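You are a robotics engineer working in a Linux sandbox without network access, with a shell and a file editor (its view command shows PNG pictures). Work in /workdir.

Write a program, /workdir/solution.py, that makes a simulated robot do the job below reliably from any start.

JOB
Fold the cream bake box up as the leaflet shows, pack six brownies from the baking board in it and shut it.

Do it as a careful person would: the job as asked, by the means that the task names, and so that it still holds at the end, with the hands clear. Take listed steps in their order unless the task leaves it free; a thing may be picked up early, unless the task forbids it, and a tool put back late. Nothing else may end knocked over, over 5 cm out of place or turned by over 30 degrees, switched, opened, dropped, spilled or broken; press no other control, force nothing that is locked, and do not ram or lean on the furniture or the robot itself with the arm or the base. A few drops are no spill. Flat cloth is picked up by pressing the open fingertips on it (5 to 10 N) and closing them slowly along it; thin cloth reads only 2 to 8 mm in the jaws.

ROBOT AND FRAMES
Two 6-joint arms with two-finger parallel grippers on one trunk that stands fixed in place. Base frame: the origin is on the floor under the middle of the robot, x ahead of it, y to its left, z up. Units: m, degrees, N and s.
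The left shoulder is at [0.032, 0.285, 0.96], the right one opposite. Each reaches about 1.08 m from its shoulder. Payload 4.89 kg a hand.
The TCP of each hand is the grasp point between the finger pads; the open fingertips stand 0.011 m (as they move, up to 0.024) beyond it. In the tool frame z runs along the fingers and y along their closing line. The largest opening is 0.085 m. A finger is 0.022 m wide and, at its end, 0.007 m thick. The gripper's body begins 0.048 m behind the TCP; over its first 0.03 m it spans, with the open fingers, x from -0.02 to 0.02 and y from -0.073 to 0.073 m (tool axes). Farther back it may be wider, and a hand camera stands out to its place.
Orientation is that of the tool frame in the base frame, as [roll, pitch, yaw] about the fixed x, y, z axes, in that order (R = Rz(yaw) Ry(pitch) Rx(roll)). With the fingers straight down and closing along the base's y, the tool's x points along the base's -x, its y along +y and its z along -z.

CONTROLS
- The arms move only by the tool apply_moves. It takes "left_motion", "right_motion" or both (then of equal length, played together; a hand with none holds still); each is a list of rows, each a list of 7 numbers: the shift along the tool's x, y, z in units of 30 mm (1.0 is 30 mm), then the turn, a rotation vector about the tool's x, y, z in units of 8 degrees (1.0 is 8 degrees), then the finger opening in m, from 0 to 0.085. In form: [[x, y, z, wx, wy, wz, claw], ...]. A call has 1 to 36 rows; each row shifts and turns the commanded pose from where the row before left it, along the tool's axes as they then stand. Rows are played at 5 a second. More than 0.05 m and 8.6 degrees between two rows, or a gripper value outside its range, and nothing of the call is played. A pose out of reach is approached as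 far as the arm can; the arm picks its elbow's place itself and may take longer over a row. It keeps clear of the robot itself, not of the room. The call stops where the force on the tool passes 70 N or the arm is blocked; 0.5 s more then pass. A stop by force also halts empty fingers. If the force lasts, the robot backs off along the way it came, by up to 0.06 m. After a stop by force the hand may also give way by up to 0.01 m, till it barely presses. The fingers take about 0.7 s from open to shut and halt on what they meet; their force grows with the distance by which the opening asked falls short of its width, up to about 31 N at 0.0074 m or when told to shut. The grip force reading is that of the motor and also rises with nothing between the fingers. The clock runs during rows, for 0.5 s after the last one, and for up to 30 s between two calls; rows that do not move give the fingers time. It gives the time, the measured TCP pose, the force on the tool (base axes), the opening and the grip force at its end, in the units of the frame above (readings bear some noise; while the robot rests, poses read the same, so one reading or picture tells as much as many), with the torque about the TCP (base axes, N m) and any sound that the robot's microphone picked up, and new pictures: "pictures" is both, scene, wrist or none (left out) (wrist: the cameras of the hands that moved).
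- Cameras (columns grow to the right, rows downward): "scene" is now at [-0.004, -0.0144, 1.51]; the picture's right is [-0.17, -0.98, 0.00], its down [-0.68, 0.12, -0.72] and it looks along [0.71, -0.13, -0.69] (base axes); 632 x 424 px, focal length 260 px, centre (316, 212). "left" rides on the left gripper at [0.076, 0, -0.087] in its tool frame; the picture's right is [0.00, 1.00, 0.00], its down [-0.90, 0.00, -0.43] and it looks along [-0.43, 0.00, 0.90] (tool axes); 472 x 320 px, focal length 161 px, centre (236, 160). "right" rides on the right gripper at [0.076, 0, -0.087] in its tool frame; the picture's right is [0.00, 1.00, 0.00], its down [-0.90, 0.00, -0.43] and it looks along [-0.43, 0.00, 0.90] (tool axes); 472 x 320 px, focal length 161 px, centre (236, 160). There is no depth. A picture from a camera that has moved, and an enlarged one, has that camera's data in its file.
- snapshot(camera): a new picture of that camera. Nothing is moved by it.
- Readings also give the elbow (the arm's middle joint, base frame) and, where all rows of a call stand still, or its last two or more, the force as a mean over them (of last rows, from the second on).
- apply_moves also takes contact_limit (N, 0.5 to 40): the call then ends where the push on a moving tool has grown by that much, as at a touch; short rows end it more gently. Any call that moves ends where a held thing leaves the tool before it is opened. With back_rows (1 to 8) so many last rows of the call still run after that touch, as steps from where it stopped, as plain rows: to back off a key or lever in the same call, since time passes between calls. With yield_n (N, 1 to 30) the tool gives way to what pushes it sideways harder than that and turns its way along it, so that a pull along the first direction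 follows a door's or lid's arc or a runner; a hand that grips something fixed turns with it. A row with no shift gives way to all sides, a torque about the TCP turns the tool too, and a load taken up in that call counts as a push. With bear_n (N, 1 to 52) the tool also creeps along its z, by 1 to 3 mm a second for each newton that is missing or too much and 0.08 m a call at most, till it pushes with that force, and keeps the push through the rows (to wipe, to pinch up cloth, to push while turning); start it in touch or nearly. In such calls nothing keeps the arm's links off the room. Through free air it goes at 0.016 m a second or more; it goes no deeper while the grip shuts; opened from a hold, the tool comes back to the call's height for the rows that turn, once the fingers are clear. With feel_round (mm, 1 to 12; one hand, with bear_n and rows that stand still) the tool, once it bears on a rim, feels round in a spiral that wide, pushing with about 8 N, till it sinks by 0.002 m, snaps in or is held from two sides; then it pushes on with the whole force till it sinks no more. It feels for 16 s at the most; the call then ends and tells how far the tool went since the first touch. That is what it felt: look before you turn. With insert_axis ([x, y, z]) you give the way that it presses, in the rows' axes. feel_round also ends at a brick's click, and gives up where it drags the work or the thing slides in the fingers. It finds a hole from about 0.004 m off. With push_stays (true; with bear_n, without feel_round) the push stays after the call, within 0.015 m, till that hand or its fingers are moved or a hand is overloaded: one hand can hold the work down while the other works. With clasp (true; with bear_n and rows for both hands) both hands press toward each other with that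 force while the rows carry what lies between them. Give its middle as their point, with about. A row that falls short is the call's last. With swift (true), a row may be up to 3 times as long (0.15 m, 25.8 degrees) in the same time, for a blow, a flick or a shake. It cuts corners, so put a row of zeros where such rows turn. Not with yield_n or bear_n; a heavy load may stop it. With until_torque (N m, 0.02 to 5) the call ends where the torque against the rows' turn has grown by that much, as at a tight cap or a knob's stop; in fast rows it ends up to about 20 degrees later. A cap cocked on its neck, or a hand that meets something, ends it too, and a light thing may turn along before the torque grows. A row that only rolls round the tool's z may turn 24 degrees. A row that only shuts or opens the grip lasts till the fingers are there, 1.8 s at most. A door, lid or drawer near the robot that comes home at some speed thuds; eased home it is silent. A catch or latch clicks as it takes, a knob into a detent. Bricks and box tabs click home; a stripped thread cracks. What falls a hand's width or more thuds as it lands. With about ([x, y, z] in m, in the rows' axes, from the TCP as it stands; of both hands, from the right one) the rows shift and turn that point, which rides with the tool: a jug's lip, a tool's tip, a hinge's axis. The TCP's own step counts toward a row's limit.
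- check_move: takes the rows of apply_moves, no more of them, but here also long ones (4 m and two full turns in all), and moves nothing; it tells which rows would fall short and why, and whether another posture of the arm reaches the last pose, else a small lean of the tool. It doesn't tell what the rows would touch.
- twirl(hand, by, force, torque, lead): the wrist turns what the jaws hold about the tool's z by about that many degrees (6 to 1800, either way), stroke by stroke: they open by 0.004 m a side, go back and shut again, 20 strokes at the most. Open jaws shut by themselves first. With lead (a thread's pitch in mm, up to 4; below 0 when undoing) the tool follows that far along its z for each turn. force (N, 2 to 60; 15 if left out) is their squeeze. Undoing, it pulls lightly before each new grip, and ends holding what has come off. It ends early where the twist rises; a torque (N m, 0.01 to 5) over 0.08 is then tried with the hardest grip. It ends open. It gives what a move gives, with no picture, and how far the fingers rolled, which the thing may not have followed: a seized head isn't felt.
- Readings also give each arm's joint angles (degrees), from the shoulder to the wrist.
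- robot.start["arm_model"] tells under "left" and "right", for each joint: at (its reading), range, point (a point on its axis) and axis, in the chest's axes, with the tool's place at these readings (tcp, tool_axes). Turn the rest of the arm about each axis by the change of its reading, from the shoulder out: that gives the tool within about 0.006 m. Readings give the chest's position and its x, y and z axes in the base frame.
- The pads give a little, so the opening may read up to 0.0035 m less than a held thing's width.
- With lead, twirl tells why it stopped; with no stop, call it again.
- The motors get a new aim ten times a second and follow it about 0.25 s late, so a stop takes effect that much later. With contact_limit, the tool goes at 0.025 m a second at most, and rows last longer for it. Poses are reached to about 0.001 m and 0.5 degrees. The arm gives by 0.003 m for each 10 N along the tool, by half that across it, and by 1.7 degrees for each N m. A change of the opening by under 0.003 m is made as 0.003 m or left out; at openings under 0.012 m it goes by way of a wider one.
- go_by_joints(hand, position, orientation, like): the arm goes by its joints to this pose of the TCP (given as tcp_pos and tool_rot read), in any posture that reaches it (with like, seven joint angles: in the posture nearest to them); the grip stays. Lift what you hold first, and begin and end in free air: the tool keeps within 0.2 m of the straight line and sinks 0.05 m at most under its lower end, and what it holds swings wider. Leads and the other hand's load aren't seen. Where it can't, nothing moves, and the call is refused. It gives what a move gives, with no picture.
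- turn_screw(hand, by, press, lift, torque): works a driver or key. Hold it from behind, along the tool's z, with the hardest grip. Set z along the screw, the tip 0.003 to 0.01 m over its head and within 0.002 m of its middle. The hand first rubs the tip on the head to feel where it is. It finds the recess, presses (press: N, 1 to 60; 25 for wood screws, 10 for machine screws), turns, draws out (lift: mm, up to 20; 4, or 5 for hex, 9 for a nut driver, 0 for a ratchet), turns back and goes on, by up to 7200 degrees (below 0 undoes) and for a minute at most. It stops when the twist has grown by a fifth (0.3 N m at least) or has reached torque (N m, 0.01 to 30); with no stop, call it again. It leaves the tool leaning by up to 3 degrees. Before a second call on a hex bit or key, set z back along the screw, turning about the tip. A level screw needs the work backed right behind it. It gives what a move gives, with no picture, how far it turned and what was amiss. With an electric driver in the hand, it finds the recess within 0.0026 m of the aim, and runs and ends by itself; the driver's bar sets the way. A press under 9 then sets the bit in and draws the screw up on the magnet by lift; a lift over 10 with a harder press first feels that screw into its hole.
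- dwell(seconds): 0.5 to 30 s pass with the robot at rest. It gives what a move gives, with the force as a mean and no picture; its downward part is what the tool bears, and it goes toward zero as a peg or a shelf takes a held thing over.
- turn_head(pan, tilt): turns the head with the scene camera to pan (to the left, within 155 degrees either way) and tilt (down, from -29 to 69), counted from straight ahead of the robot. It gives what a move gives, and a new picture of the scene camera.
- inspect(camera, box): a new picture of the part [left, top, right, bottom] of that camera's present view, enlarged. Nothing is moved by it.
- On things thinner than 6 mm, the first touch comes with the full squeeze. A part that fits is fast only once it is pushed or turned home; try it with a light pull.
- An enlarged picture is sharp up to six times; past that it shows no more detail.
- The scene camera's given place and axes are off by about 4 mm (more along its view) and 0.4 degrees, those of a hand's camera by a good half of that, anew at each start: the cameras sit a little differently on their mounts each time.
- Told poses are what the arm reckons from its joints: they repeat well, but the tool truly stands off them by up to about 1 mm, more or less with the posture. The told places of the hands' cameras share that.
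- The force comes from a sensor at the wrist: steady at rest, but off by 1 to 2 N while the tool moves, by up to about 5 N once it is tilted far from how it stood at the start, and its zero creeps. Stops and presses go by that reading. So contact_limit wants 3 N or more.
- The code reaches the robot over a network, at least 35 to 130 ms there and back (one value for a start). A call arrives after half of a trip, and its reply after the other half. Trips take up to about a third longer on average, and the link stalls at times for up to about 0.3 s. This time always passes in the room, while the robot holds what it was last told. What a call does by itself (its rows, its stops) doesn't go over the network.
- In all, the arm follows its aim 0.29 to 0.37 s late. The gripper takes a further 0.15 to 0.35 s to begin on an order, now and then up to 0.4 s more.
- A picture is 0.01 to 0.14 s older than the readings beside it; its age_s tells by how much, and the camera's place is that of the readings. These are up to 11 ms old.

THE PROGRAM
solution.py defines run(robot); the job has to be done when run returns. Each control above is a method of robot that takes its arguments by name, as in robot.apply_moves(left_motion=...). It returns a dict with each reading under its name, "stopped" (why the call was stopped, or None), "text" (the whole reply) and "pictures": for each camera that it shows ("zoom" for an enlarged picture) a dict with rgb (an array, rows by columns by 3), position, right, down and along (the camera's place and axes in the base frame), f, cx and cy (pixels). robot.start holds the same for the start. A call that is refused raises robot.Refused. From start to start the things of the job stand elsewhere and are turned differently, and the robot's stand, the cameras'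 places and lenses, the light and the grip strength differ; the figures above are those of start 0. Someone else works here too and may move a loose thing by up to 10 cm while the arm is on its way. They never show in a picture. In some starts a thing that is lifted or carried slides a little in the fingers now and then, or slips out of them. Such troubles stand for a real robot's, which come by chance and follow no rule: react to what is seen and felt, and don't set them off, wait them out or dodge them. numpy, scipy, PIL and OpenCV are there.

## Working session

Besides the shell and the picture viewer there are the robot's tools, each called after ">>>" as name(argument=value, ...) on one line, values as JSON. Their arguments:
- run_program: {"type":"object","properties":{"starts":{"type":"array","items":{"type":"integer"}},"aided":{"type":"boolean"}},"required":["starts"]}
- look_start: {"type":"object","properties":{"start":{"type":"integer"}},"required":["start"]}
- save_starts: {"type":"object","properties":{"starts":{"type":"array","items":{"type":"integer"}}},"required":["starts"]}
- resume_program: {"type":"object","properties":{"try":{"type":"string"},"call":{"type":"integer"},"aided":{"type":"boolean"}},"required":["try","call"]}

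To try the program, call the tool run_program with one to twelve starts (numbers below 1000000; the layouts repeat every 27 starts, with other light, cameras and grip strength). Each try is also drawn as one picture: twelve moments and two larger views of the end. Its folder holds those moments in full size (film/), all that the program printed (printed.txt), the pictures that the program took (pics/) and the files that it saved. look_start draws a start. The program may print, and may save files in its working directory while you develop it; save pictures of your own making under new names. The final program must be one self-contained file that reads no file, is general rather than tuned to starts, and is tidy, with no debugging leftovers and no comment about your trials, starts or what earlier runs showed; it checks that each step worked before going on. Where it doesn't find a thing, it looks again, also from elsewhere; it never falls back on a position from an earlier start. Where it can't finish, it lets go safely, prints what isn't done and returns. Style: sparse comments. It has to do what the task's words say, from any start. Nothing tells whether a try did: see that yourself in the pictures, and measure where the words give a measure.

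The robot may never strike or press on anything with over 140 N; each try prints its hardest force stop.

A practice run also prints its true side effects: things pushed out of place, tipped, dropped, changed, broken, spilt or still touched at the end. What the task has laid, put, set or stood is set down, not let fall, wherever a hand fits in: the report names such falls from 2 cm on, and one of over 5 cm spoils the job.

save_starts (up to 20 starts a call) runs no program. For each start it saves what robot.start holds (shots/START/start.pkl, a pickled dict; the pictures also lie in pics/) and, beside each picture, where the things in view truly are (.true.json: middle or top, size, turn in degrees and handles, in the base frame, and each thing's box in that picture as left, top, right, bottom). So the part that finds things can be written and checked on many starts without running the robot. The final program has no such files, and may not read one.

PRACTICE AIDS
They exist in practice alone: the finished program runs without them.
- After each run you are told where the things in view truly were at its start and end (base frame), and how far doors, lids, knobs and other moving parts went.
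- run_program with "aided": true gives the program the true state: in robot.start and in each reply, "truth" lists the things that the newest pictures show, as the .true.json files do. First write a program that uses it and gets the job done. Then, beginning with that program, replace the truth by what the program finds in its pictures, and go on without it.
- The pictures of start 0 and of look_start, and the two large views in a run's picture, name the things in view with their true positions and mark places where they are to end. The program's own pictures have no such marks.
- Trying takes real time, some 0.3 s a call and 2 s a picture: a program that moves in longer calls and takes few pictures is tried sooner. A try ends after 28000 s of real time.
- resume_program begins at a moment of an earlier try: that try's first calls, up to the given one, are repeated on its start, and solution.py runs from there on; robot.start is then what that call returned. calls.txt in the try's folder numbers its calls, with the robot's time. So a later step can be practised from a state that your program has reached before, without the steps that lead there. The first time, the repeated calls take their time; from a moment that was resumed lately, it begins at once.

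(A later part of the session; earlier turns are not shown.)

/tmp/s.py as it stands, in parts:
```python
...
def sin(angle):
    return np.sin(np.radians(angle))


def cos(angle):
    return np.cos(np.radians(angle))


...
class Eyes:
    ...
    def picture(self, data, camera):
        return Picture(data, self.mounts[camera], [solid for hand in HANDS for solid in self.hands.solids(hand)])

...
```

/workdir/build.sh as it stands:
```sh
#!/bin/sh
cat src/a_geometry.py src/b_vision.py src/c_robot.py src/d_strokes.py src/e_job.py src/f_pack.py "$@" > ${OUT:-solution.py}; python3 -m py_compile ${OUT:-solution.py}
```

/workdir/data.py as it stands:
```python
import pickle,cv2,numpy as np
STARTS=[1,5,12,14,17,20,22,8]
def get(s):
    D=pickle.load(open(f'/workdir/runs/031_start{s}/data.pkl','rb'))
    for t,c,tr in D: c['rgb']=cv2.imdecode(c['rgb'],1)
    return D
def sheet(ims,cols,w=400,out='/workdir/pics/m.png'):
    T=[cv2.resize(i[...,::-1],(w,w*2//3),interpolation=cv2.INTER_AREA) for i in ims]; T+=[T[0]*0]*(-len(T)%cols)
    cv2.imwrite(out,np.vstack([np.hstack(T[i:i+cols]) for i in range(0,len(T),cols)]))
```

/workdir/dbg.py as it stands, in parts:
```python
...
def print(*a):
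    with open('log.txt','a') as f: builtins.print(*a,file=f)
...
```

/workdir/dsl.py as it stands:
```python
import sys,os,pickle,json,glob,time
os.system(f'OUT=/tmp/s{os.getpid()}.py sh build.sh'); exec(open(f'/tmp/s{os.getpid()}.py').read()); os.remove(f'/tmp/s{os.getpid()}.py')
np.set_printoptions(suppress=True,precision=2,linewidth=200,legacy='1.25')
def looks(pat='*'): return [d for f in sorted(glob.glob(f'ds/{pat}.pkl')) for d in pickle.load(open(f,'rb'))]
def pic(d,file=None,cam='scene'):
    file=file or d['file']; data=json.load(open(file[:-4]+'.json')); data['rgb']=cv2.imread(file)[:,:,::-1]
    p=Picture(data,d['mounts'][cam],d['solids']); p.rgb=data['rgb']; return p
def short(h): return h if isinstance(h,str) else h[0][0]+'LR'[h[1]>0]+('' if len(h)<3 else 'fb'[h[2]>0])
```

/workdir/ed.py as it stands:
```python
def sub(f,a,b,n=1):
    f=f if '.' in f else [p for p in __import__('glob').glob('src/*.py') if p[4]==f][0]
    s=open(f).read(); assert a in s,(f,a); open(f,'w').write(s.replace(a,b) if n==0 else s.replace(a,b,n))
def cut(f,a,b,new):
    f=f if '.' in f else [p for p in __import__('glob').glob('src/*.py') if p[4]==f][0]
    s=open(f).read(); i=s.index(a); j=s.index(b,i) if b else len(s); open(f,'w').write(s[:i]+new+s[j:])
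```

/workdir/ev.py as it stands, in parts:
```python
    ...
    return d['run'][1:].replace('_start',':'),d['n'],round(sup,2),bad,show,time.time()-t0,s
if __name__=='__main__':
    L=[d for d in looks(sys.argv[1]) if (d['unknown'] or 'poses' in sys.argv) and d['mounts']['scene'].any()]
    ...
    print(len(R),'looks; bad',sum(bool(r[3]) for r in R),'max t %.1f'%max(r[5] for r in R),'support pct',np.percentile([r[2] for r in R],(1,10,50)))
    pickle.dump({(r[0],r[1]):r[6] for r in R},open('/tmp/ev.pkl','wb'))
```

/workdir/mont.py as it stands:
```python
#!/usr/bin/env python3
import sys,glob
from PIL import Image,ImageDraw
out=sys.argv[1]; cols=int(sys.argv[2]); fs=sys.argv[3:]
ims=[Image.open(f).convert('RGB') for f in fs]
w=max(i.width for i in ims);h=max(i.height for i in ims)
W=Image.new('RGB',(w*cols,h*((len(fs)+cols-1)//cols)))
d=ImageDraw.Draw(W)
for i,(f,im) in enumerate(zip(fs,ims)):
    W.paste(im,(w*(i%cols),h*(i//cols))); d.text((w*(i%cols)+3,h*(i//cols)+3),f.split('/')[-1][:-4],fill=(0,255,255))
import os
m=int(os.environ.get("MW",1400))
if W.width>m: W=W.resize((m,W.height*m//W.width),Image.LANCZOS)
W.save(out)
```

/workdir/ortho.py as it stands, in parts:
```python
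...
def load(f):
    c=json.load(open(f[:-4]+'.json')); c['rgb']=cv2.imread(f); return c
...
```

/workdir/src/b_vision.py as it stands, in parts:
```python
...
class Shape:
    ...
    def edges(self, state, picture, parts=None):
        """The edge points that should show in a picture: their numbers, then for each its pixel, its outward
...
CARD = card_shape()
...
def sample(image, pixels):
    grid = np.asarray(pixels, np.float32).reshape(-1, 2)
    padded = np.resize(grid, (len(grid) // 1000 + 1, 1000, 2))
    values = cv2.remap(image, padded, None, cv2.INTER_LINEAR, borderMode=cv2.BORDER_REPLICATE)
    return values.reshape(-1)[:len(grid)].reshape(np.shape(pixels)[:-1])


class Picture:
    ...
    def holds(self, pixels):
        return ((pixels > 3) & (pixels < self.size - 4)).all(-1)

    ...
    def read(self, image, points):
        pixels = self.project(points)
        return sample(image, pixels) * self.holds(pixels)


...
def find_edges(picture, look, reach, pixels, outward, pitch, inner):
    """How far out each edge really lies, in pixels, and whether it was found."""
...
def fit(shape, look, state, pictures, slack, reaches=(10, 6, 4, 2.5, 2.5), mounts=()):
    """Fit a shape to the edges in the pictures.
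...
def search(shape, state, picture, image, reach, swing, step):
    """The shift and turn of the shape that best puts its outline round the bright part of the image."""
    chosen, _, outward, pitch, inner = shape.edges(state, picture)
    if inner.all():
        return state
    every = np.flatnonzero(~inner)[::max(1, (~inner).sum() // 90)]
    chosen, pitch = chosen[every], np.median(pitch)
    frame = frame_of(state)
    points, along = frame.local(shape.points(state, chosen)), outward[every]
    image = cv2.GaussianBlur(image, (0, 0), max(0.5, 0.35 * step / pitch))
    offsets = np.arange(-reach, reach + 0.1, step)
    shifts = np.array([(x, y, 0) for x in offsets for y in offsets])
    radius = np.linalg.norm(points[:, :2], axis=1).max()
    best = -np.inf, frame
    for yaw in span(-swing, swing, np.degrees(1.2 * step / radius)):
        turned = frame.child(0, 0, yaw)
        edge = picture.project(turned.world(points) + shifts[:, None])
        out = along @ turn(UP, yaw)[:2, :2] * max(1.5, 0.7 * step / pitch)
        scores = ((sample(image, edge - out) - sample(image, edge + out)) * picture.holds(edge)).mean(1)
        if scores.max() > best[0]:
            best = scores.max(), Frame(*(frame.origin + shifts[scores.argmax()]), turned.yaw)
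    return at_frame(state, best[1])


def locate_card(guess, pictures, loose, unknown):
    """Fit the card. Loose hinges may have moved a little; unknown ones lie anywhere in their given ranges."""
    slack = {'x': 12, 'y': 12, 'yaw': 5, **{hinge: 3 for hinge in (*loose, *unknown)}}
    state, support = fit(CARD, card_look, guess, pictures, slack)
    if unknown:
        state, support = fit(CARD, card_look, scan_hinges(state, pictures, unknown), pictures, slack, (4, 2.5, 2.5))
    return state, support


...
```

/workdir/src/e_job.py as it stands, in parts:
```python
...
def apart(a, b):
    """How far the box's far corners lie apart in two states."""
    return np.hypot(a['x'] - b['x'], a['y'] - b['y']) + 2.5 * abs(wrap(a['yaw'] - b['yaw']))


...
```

```bash
cd /workdir; export OMP_NUM_THREADS=1; python3 ev.py '0[34]*' all > /tmp/ev.txt; grep -E "lid=" /tmp/ev.txt | cut -c1-150; tail -1 /tmp/ev.txt; echo; grep -E "inner" /tmp/ev.txt | cut -c1-150
```

```text
37:2 419 0.94  | back=39/39 lid=3
37:2 444 0.75  | back=78 lid=91 wR=36 wL=88
37:2 461 0.75  | back=78 lid=91 wR=36 wL=88
37:2 479 0.71  | back=95 lid=80 wR=41 wL=88
37:2 482 0.74  | back=78 lid=91 wR=32 wL=88
37:2 483 0.75  | back=87 lid=85 wR=36 wL=77
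37:2 485 0.77  | back=94 lid=80 wR=41 wL=77
37:2 486 0.68  | back=87 lid=85 wR=50 wL=74
37:2 503 0.72  | back=94 lid=80 wR=41 wL=88
37:2 506 0.76  | back=95 lid=80 wR=41 wL=77
37:2 507 0.74  | back=87 lid=85 wR=36 wL=77
38:2 411 0.9  | back=39/39 lid=-0
38:2 440 0.81  | back=57 lid=21 wR=37 wL=30
38:2 465 0.63  | back=67 lid=16 wR=35 wL=23
38:2 468 0.71  | back=66 lid=10 wR=24 wL=20
38:2 469 0.97  | back=41 lid=42 wR=22 wL=24
38:2 494 0.78  | back=37 lid=49 wR=25 wL=15
38:2 510 0.69  | back=37 lid=49 wR=29 wL=9
39:2 413 0.9  | back=39/39 lid=-0
39:2 443 0.83  | back=49 lid=32 wR=29 wL=26
39:2 446 0.7  | back=64 lid=11 wR=28 wL=24
39:2 447 0.43 low | back=80 lid=93 wR=23 wL=23
39:2 449 0.36 low | back=92 lid=74 wR=50 wL=72
39:2 450 0.39 low | back=21 lid=57 wR=0 wL=55
39:2 458 0.6  | back=94 lid=81 wR=22 wL=23
39:2 459 0.82  | back=40 lid=43 wR=30 wL=24
40:2 413 0.91  | back=42/40 lid=-1
40:2 443 0.97  | back=91 lid=58 wR=95 wL=90
40:2 474 0.97  | back=89 lid=87 wR=95 wL=88
41:0 222 0.93  | back=23 lid=-2
41:0 363 0.91  | back=38/38 lid=-0
41:0 375 0.97  | back=91 lid=62 wR=95 wL=90
41:0 387 0.97  | back=89 lid=87 wR=95 wL=81
41:12 225 0.93  | back=23 lid=-1
41:12 365 0.93  | back=38/38 lid=0
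41:12 377 0.95  | back=91 lid=58 wR=95 wL=80
41:12 394 0.97  | back=92 lid=85 wR=88 wL=81
41:14 304 0.97  | back=22 lid=0
41:14 465 0.93  | back=37/38 lid=1
41:14 477 0.87 wL=54/42 | back=37/38 lid=1/-0 wR=41/40 wL=54/42
41:14 486 0.87 wL=63/42 | back=37/38 lid=1/-0 wR=42/40 wL=63/42
41:14 495 0.85 wL=59/42 | back=36/38 lid=2/-0 wR=42/40 wL=59/42
41:14 504 0.87 wL=54/42 | back=36/38 lid=2/-0 wR=42/40 wL=54/42
41:22 238 0.95  | back=23 lid=-2
41:22 381 0.94  | back=38/39 lid=-0
41:22 393 0.96  | back=91 lid=59 wR=95 wL=86
41:22 405 0.96  | back=89 lid=87 wR=95 wL=81
41:22 417 0.98  | back=91 lid=86 wR=95 wL=81
41:22 429 0.96  | back=91 lid=86 wR=95 wL=86
41:22 441 0.94  | back=89 lid=87 wR=95 wL=81
170 looks; bad 28 max t 6.4 support pct [0.38 0.74 0.9 ]

41:0 134 0.95  | front=50/51 inner=1 top=60
41:0 140 0.93 front=54/90 inner=12/100 top=20/80 | front=54/90 inner=12/100 top=20/80
41:12 131 0.98  | front=50/51 inner=4 top=57
41:12 137 0.91 top=95/72 | front=89/89 inner=96/101 top=95/72
41:12 143 0.91 inner=116/101 | front=89/90 inner=116/101 top=77/78
41:14 158 0.94  | front=37/40 inner=9/2 top=47/50
41:14 181 0.94  | front=38/40 inner=9/2 top=47/50
41:14 194 0.96 inner=54/104 top=44/74 | front=90/90 inner=54/104 top=44/74
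41:14 197 0.96 inner=46/104 top=45/74 | front=90/90 inner=46/104 top=45/74
41:14 198 0.43 e=(-35.4,26.5,-10.4) front=35/90 inner=-2/104 top=90/74 low | front=35/90 inner=-2/104 top=90/74
41:14 200 0.91  | front=90/90 inner=111/104 top=79/75
41:14 201 0.57 e=(0.6,41.2,0.1) front=40/90 inner=61/104 top=53/75 low | front=40/90 inner=61/104 top=53/75
41:14 206 0.98 inner=50/104 top=45/75 | front=90/90 inner=50/104 top=45/75
41:14 207 0.88 top=94/75 | front=88/90 inner=95/104 top=94/75
41:14 213 0.87 front=98/90 | front=98/90 inner=112/104 top=79/75
41:17 133 0.95  | front=51/51 inner=18 top=45
41:17 139 0.98  | front=50/52 inner=41 top=47
41:17 151 0.99  | front=54/52 inner=88 top=7
41:17 163 0.96  | front=54 inner=69/74 top=7
41:20 149 0.89  | front=50/51 inner=31 top=34
41:20 155 0.92 inner=73/44 | front=54 inner=73/44 top=21
41:20 161 0.91 top=91/71 | front=87/89 inner=100/103 top=91/71
41:20 167 0.9 front=84/90 inner=72/102 top=-1/77 | front=84/90 inner=72/102 top=-1/77
41:22 134 0.89  | front=50/51 inner=111 top=80
41:22 156 0.89  | front=90/90 inner=113/101 top=81/78
41:3 134 0.94  | front=50/51 inner=6 top=58
41:3 140 0.9  | front=90/90 inner=112/108 top=81/70
41:5 200 0.94  | front=49/51 inner=6 top=59
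41:5 206 0.89 inner=112/100 | front=89/90 inner=112/100 top=81/79
41:5 212 0.88 inner=30/99 top=34/80 | front=89/90 inner=30/99 top=34/80
41:5 218 0.88 inner=30/98 top=34/81 | front=89/90 inner=30/98 top=34/81
```

```bash
cd /workdir; cat > ov.py <<'EOF'
# ov.py run:n[:hinge=angle,...] ... : overlay of the fitted card (from /tmp/ev.pkl if there) on the picture of call n
exec(open('dsl.py').read())
def draw(p,state,k=1.5):
    im=cv2.resize(p.rgb[:,:,::-1],None,fx=k,fy=k,interpolation=cv2.INTER_CUBIC)
    ch,*e=CARD.edges(state,p); off,found=find_edges(p,card_look,2.5,*e)
    for q,f,inner in zip(e[0],found,e[3]): cv2.circle(im,tuple(((q+.5)*k).astype(int).tolist()),1 if inner else 2,(0,200,0) if f else (255,0,255),-1)
    return im
if __name__=='__main__':
    fs=[]; EV=pickle.load(open('/tmp/ev.pkl','rb')) if os.path.exists('/tmp/ev.pkl') else {}
    for a in sys.argv[1:]:
        r,s,n,*more=a.split(':'); d=[d for d in looks(f'0{r}_start{s}') if d['n']==int(n)][0]
        st=dict(EV.get((f'{r}:{s}',int(n)),d['state'])); raw=more==['raw']
        if more and not raw: st.update(eval('dict(%s)'%more[0]))
        p=pic(d); fs.append(f'/tmp/ov{len(fs)}.png'); cv2.imwrite(fs[-1],cv2.resize(p.rgb[:,:,::-1],None,fx=1.5,fy=1.5) if raw else draw(p,st))
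    os.system('python3 mont.py pics/m.png 2 '+' '.join(fs))
EOF
python3 ov.py 41:22:441 41:22:441:back=90,lid=91; tail -20 runs/041_start22/printed.txt; ls runs/041_start22 runs/041_start22/film
```

```text
runs/041_start22:
calls.txt
dump.pkl
film
film.png
log.txt
packed_257.png
packed_276.png
packed_294.png
packed_313.png
packed_331.png
packed_350.png
packed_368.png
pics
printed.txt
solution.py
states.txt

runs/041_start22/film:
00_0s.png
01_34s.png
02_71s.png
03_120s.png
04_186s.png
05_267s.png
06_384s.png
07_504s.png
08_632s.png
09_745s.png
10_859s.png
11_967s.png
```

View /workdir/pics/m.png

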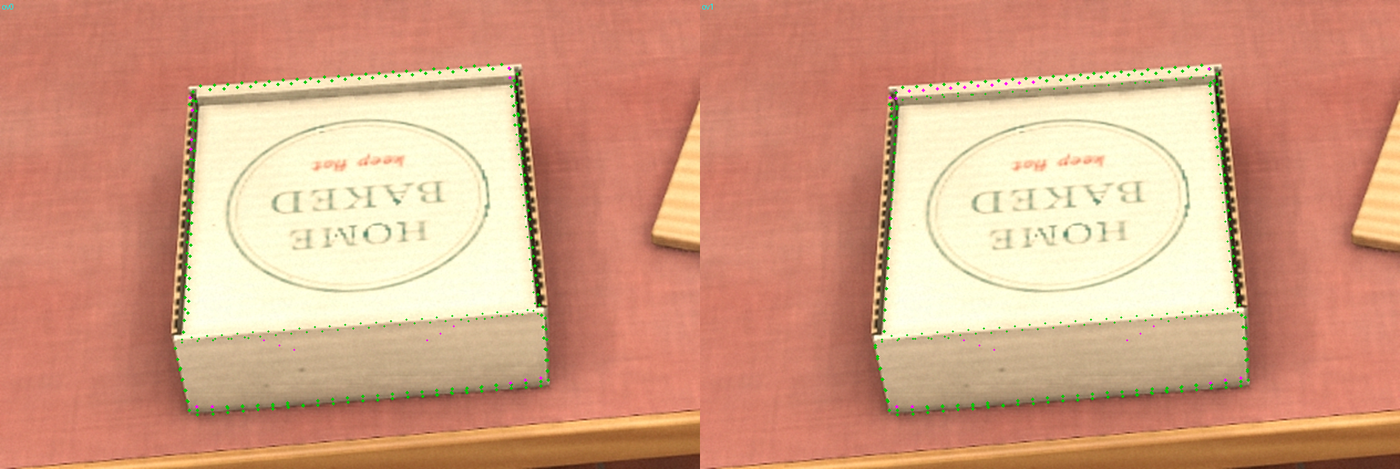

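```bash
cd /workdir; export OMP_NUM_THREADS=1; cat > ev2.py <<'EOF'
exec(open('dsl.py').read())
from multiprocessing import Pool
def one(d):
    p=pic(d); T=d['truth']; rng=np.random.default_rng(d['n'])
    g={**d['state'],**{k:v for k,v in T.items() if k not in('x','y','yaw')}}
    s,sup=locate_card(g,[p],d['loose'],{}); out=[]
    for _ in range(6):
        r,a=rng.uniform(8,70),rng.uniform(0,360)
        if _<3: a=s['yaw']+90*rng.integers(4)
        h={**s,'x':s['x']+r*cos(a),'y':s['y']+r*sin(a)}
        t,su=locate_card(h,[p],d['loose'],{})
        if apart(t,h)<5: out.append((su,r,sup))
    return d['run'],d['n'],sup,out
if __name__=='__main__':
    L=[d for d in looks('041*') if not d['unknown'] and d['mounts']['scene'].any() and 'x' in d['truth']]
    with Pool(2) as P: R=P.map(one,L,2)
    print(len(R),np.percentile([r[2] for r in R],(0,1,3,10,50)))
    print([(r[0][9:],r[1],round(r[2],2)) for r in sorted(R,key=lambda r:r[2])[:14]])
    F=np.array([o for r in R for o in r[3]]); print(len(F),np.percentile(F[:,0],(50,90,97,99,100))); print(F[np.argsort(-F[:,0])[:12]].tolist().__repr__()[:0],np.round(F[np.argsort(-F[:,0])[:12]],2).tolist())
EOF
time python3 ev2.py
```

```text
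216 [0.68 0.72 0.83 0.87 0.94]
[('1', 145, 0.68), ('1', 137, 0.69), ('1', 150, 0.72), ('1', 142, 0.73), ('12', 30, 0.77), ('1', 134, 0.79), ('0', 182, 0.82), ('14', 188, 0.83), ('0', 179, 0.83), ('5', 169, 0.85), ('17', 33, 0.85), ('0', 202, 0.85), ('3', 33, 0.85), ('14', 284, 0.86)]
197 [0.35 0.59 0.67 0.78 0.8 ]
 [[0.8, 31.84, 0.89], [0.79, 30.93, 0.88], [0.78, 31.39, 0.88], [0.77, 38.13, 0.88], [0.76, 11.87, 0.92], [0.71, 21.61, 0.89], [0.67, 60.96, 0.9], [0.66, 20.98, 0.99], [0.66, 43.85, 0.91], [0.66, 48.82, 0.93], [0.63, 56.8, 0.95], [0.63, 57.63, 0.98]]
real	0m35.120s
user	1m6.864s
sys	0m1.306s
```

```bash
cd /workdir; export OMP_NUM_THREADS=1; python3 - <<'EOF'
from ed import *
sub('b','''def locate_card(guess, pictures, loose, unknown):''','''def search_card(guess, picture, reach):
    rough = search(CARD, guess, picture, picture.cream, reach, 180 if reach > 200 else 40, max(10, reach / 15))
    return fit(CARD, card_look, rough, [picture], {'x': 30, 'y': 30, 'yaw': 10}, (20, 12, 6))[0]


def locate_card(guess, pictures, loose, unknown):''')
EOF
cat > ev3.py <<'EOF'
exec(open('dsl.py').read())
from multiprocessing import Pool
def one(d):
    p=pic(d); T=d['truth']; rng=np.random.default_rng(d['n'])
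    g={**d['state'],**{k:v for k,v in T.items() if k not in('x','y','yaw')}}
    s,sup=locate_card(g,[p],d['loose'],{}); out=[]
    for _ in range(2):
        r,a=rng.uniform(8,100),rng.uniform(0,360)
        h={**s,'x':s['x']+r*cos(a),'y':s['y']+r*sin(a),'yaw':s['yaw']+rng.uniform(-20,20)}
        t0=time.time(); t,su=locate_card(search_card(h,p,130),[p],d['loose'],{})
        out.append((apart(t,s),su,time.time()-t0))
    return d['run'],d['n'],sup,out
if __name__=='__main__':
    L=[d for d in looks('041*') if not d['unknown'] and d['mounts']['scene'].any() and 'x' in d['truth']]
    with Pool(2) as P: R=P.map(one,L,2)
    B=[(r[0][9:],r[1],int(o[0]),round(o[1],2)) for r in R for o in r[3] if o[0]>5]
    print(len(R)*2,len(B),B[:30],'t',np.mean([o[2] for r in R for o in r[3]]))
EOF
time python3 ev3.py
```

```text
432 17 [('1', 129, 42, 0.48), ('1', 145, 32, 0.31), ('14', 162, 36, 0.74), ('14', 162, 36, 0.74), ('14', 167, 37, 0.76), ('14', 167, 37, 0.75), ('14', 172, 36, 0.75), ('14', 177, 36, 0.74), ('14', 177, 36, 0.73), ('14', 185, 36, 0.72), ('14', 185, 37, 0.7), ('14', 188, 35, 0.65), ('14', 473, 208, 0.66), ('14', 473, 194, 0.32), ('14', 491, 40, 0.5), ('14', 491, 205, 0.49), ('14', 500, 253, 0.65)] t 0.411410485152845
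real	1m37.047s
user	3m2.614s
sys	0m8.744s
```

```bash
cd /workdir; export OMP_NUM_THREADS=1; python3 - <<'EOF'
from ed import *
sub('b','''search(CARD, guess, picture, picture.cream, reach,''','''search(CARD, guess, picture, picture.cream + picture.grey / 2, reach,''')
EOF
sed -i "s/and 'x' in d\['truth'\]\]/and 'x' in d['truth'] and d['run'][9:] in ('14','1','5','17')]/" ev3.py; python3 ev3.py
python3 - <<'EOF'
from ed import *
sub('b','''        scores = ((sample(image, edge - out) - sample(image, edge + out)) * picture.holds(edge)).mean(1)''','''        scores = ((1.5 * sample(image, edge - out) - sample(image, edge + out)) * picture.holds(edge)).mean(1)''')
EOF
python3 ev3.py
```

```text
174 18 [('1', 129, 42, 0.48), ('1', 145, 32, 0.31), ('14', 162, 36, 0.74), ('14', 162, 36, 0.74), ('14', 167, 37, 0.75), ('14', 172, 36, 0.75), ('14', 177, 34, 0.54), ('14', 177, 36, 0.73), ('14', 185, 36, 0.72), ('14', 185, 37, 0.7), ('14', 188, 35, 0.65), ('14', 473, 194, 0.34), ('14', 473, 194, 0.32), ('14', 482, 71, 0.21), ('14', 482, 91, 0.24), ('14', 491, 49, 0.62), ('14', 491, 194, 0.37), ('14', 500, 253, 0.65)] t 0.404391675159849
174 21 [('1', 137, 39, 0.3), ('1', 145, 70, 0.26), ('14', 127, 37, 0.53), ('14', 162, 36, 0.74), ('14', 162, 36, 0.74), ('14', 167, 37, 0.75), ('14', 172, 58, 0.44), ('14', 172, 36, 0.75), ('14', 177, 34, 0.54), ('14', 177, 36, 0.73), ('14', 185, 36, 0.72), ('14', 185, 37, 0.7), ('14', 188, 35, 0.65), ('14', 458, 218, 0.44), ('14', 473, 212, 0.7), ('14', 473, 194, 0.32), ('14', 482, 71, 0.21), ('14', 482, 91, 0.24), ('14', 491, 49, 0.62), ('14', 491, 194, 0.37), ('14', 500, 247, 0.68)] t 0.39586452917120923
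```

```bash
cd /workdir; export OMP_NUM_THREADS=1; python3 - <<'EOF'
from ed import *
sub('b','''1.5 * sample(image, edge - out)''','''sample(image, edge - out)''')
exec(open('ov.py').read().split("if __name__")[0])
ims=[]
for n in (162,473):
    d=[d for d in looks('041_start14') if d['n']==n][0]; p=pic(d)
    m=np.dstack([p.cream,p.card,p.grey])*255
    a=cv2.resize(draw(p,d['state'],1),(600,400)); ims.append(np.hstack([a,cv2.resize(m.astype(np.uint8),(600,400))]))
cv2.imwrite('pics/m.png',np.vstack(ims))
EOF
```

```text
(no output)
```

View /workdir/pics/m.png

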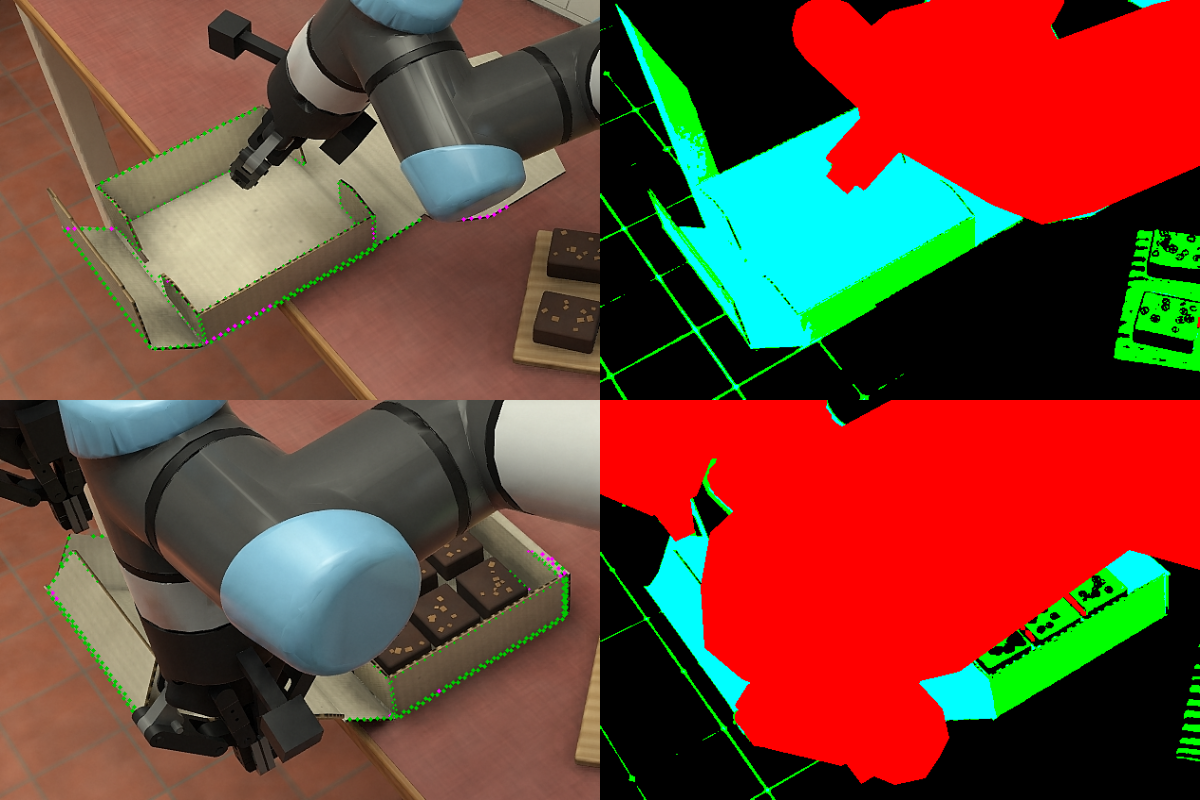

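```bash
cd /workdir; export OMP_NUM_THREADS=1; python3 - <<'EOF'
from ed import *
sub('b','''picture.cream + picture.grey / 2, reach,''','''(picture.cream + 2 * picture.card + 1.5 * picture.grey) / 3, reach,''')
EOF
python3 ev3.py; cat v1.py | head -40
```

```text
174 0 [] t 0.3931204080581665
import data,time,lib
exec(open('src/a_geometry.py').read()); exec(open('src/b_vision.py').read())
np.set_printoptions(suppress=True,precision=2,linewidth=200)
def overlay(p,shape,state,look,rgb,k=2):
    im=cv2.resize(rgb,None,fx=k,fy=k,interpolation=cv2.INTER_CUBIC).copy()
    ch,px,out,pitch=shape.edges(state,p)
    if len(ch):
        off,found=find_edges(p,look,px,out,pitch,2.5)
        for q,f,o,pt in zip(px,found,off,pitch):
            cv2.circle(im,tuple(int(v) for v in (q+.5)*k*16-8),20,(0,255,0) if f and abs(o*pt)<1.5 else (0,0,255) if f else (255,0,255),-1,cv2.LINE_AA,4)
    return im
def flat(F): return {'x':F.o[0],'y':F.o[1],'z':740.,'yaw':F.yaw,**{h:0. for h in CARD.hinges}}
if __name__=='__main__':
  ims=[]
  for s in data.STARTS:
    D=data.get(s); F=lib.true_frame({'truth':D[0][2]})
    M={k:np.zeros(6) for k in('scene','left','right')}
    P=[Picture(c,M[t if t in M else 'scene']) for t,c,_ in D]
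    t0=time.time()
    st={**flat(F),'x':820.,'y':150.,'yaw':0.}
    st=search(CARD,st,P[0],P[0].cream*(1-P[0].grey),260,180,20); t1=time.time()
    e=lambda st: vec(st['x']-F.o[0],st['y']-F.o[1],st['z']-740,wrap(st['yaw']-F.yaw))
    e0=e(st)
    st,_=fit(CARD,card_look,st,[P[1]],dict(x=30,y=30,yaw=10),(20,12,6,3)); e1=e(st)
    use=[P[i] for i in(1,3,4,5,6)]
    mounts=[(M['scene'],vec(4,4,6,.4,.4,.4))]+[(M[h],vec(2.3,2.3,3.5,.25,.25,.25)) for h in HANDS]
    st,sup=fit(CARD,card_look,st,use,dict(x=30,y=30,yaw=10,z=30),(20,14,10,6,4,2.5,2.5),mounts)
    print(s,e0,e1,e(st),sum(sup.values()),'%.1f %.1f'%(t1-t0,time.time()-t1)); print('    ',*M.values())
    if s in(5,): ims+=[overlay(P[i],CARD,st,card_look,D[i][1]['rgb']) for i in(1,3,5,6)]
  data.sheet(ims,2,948)
```

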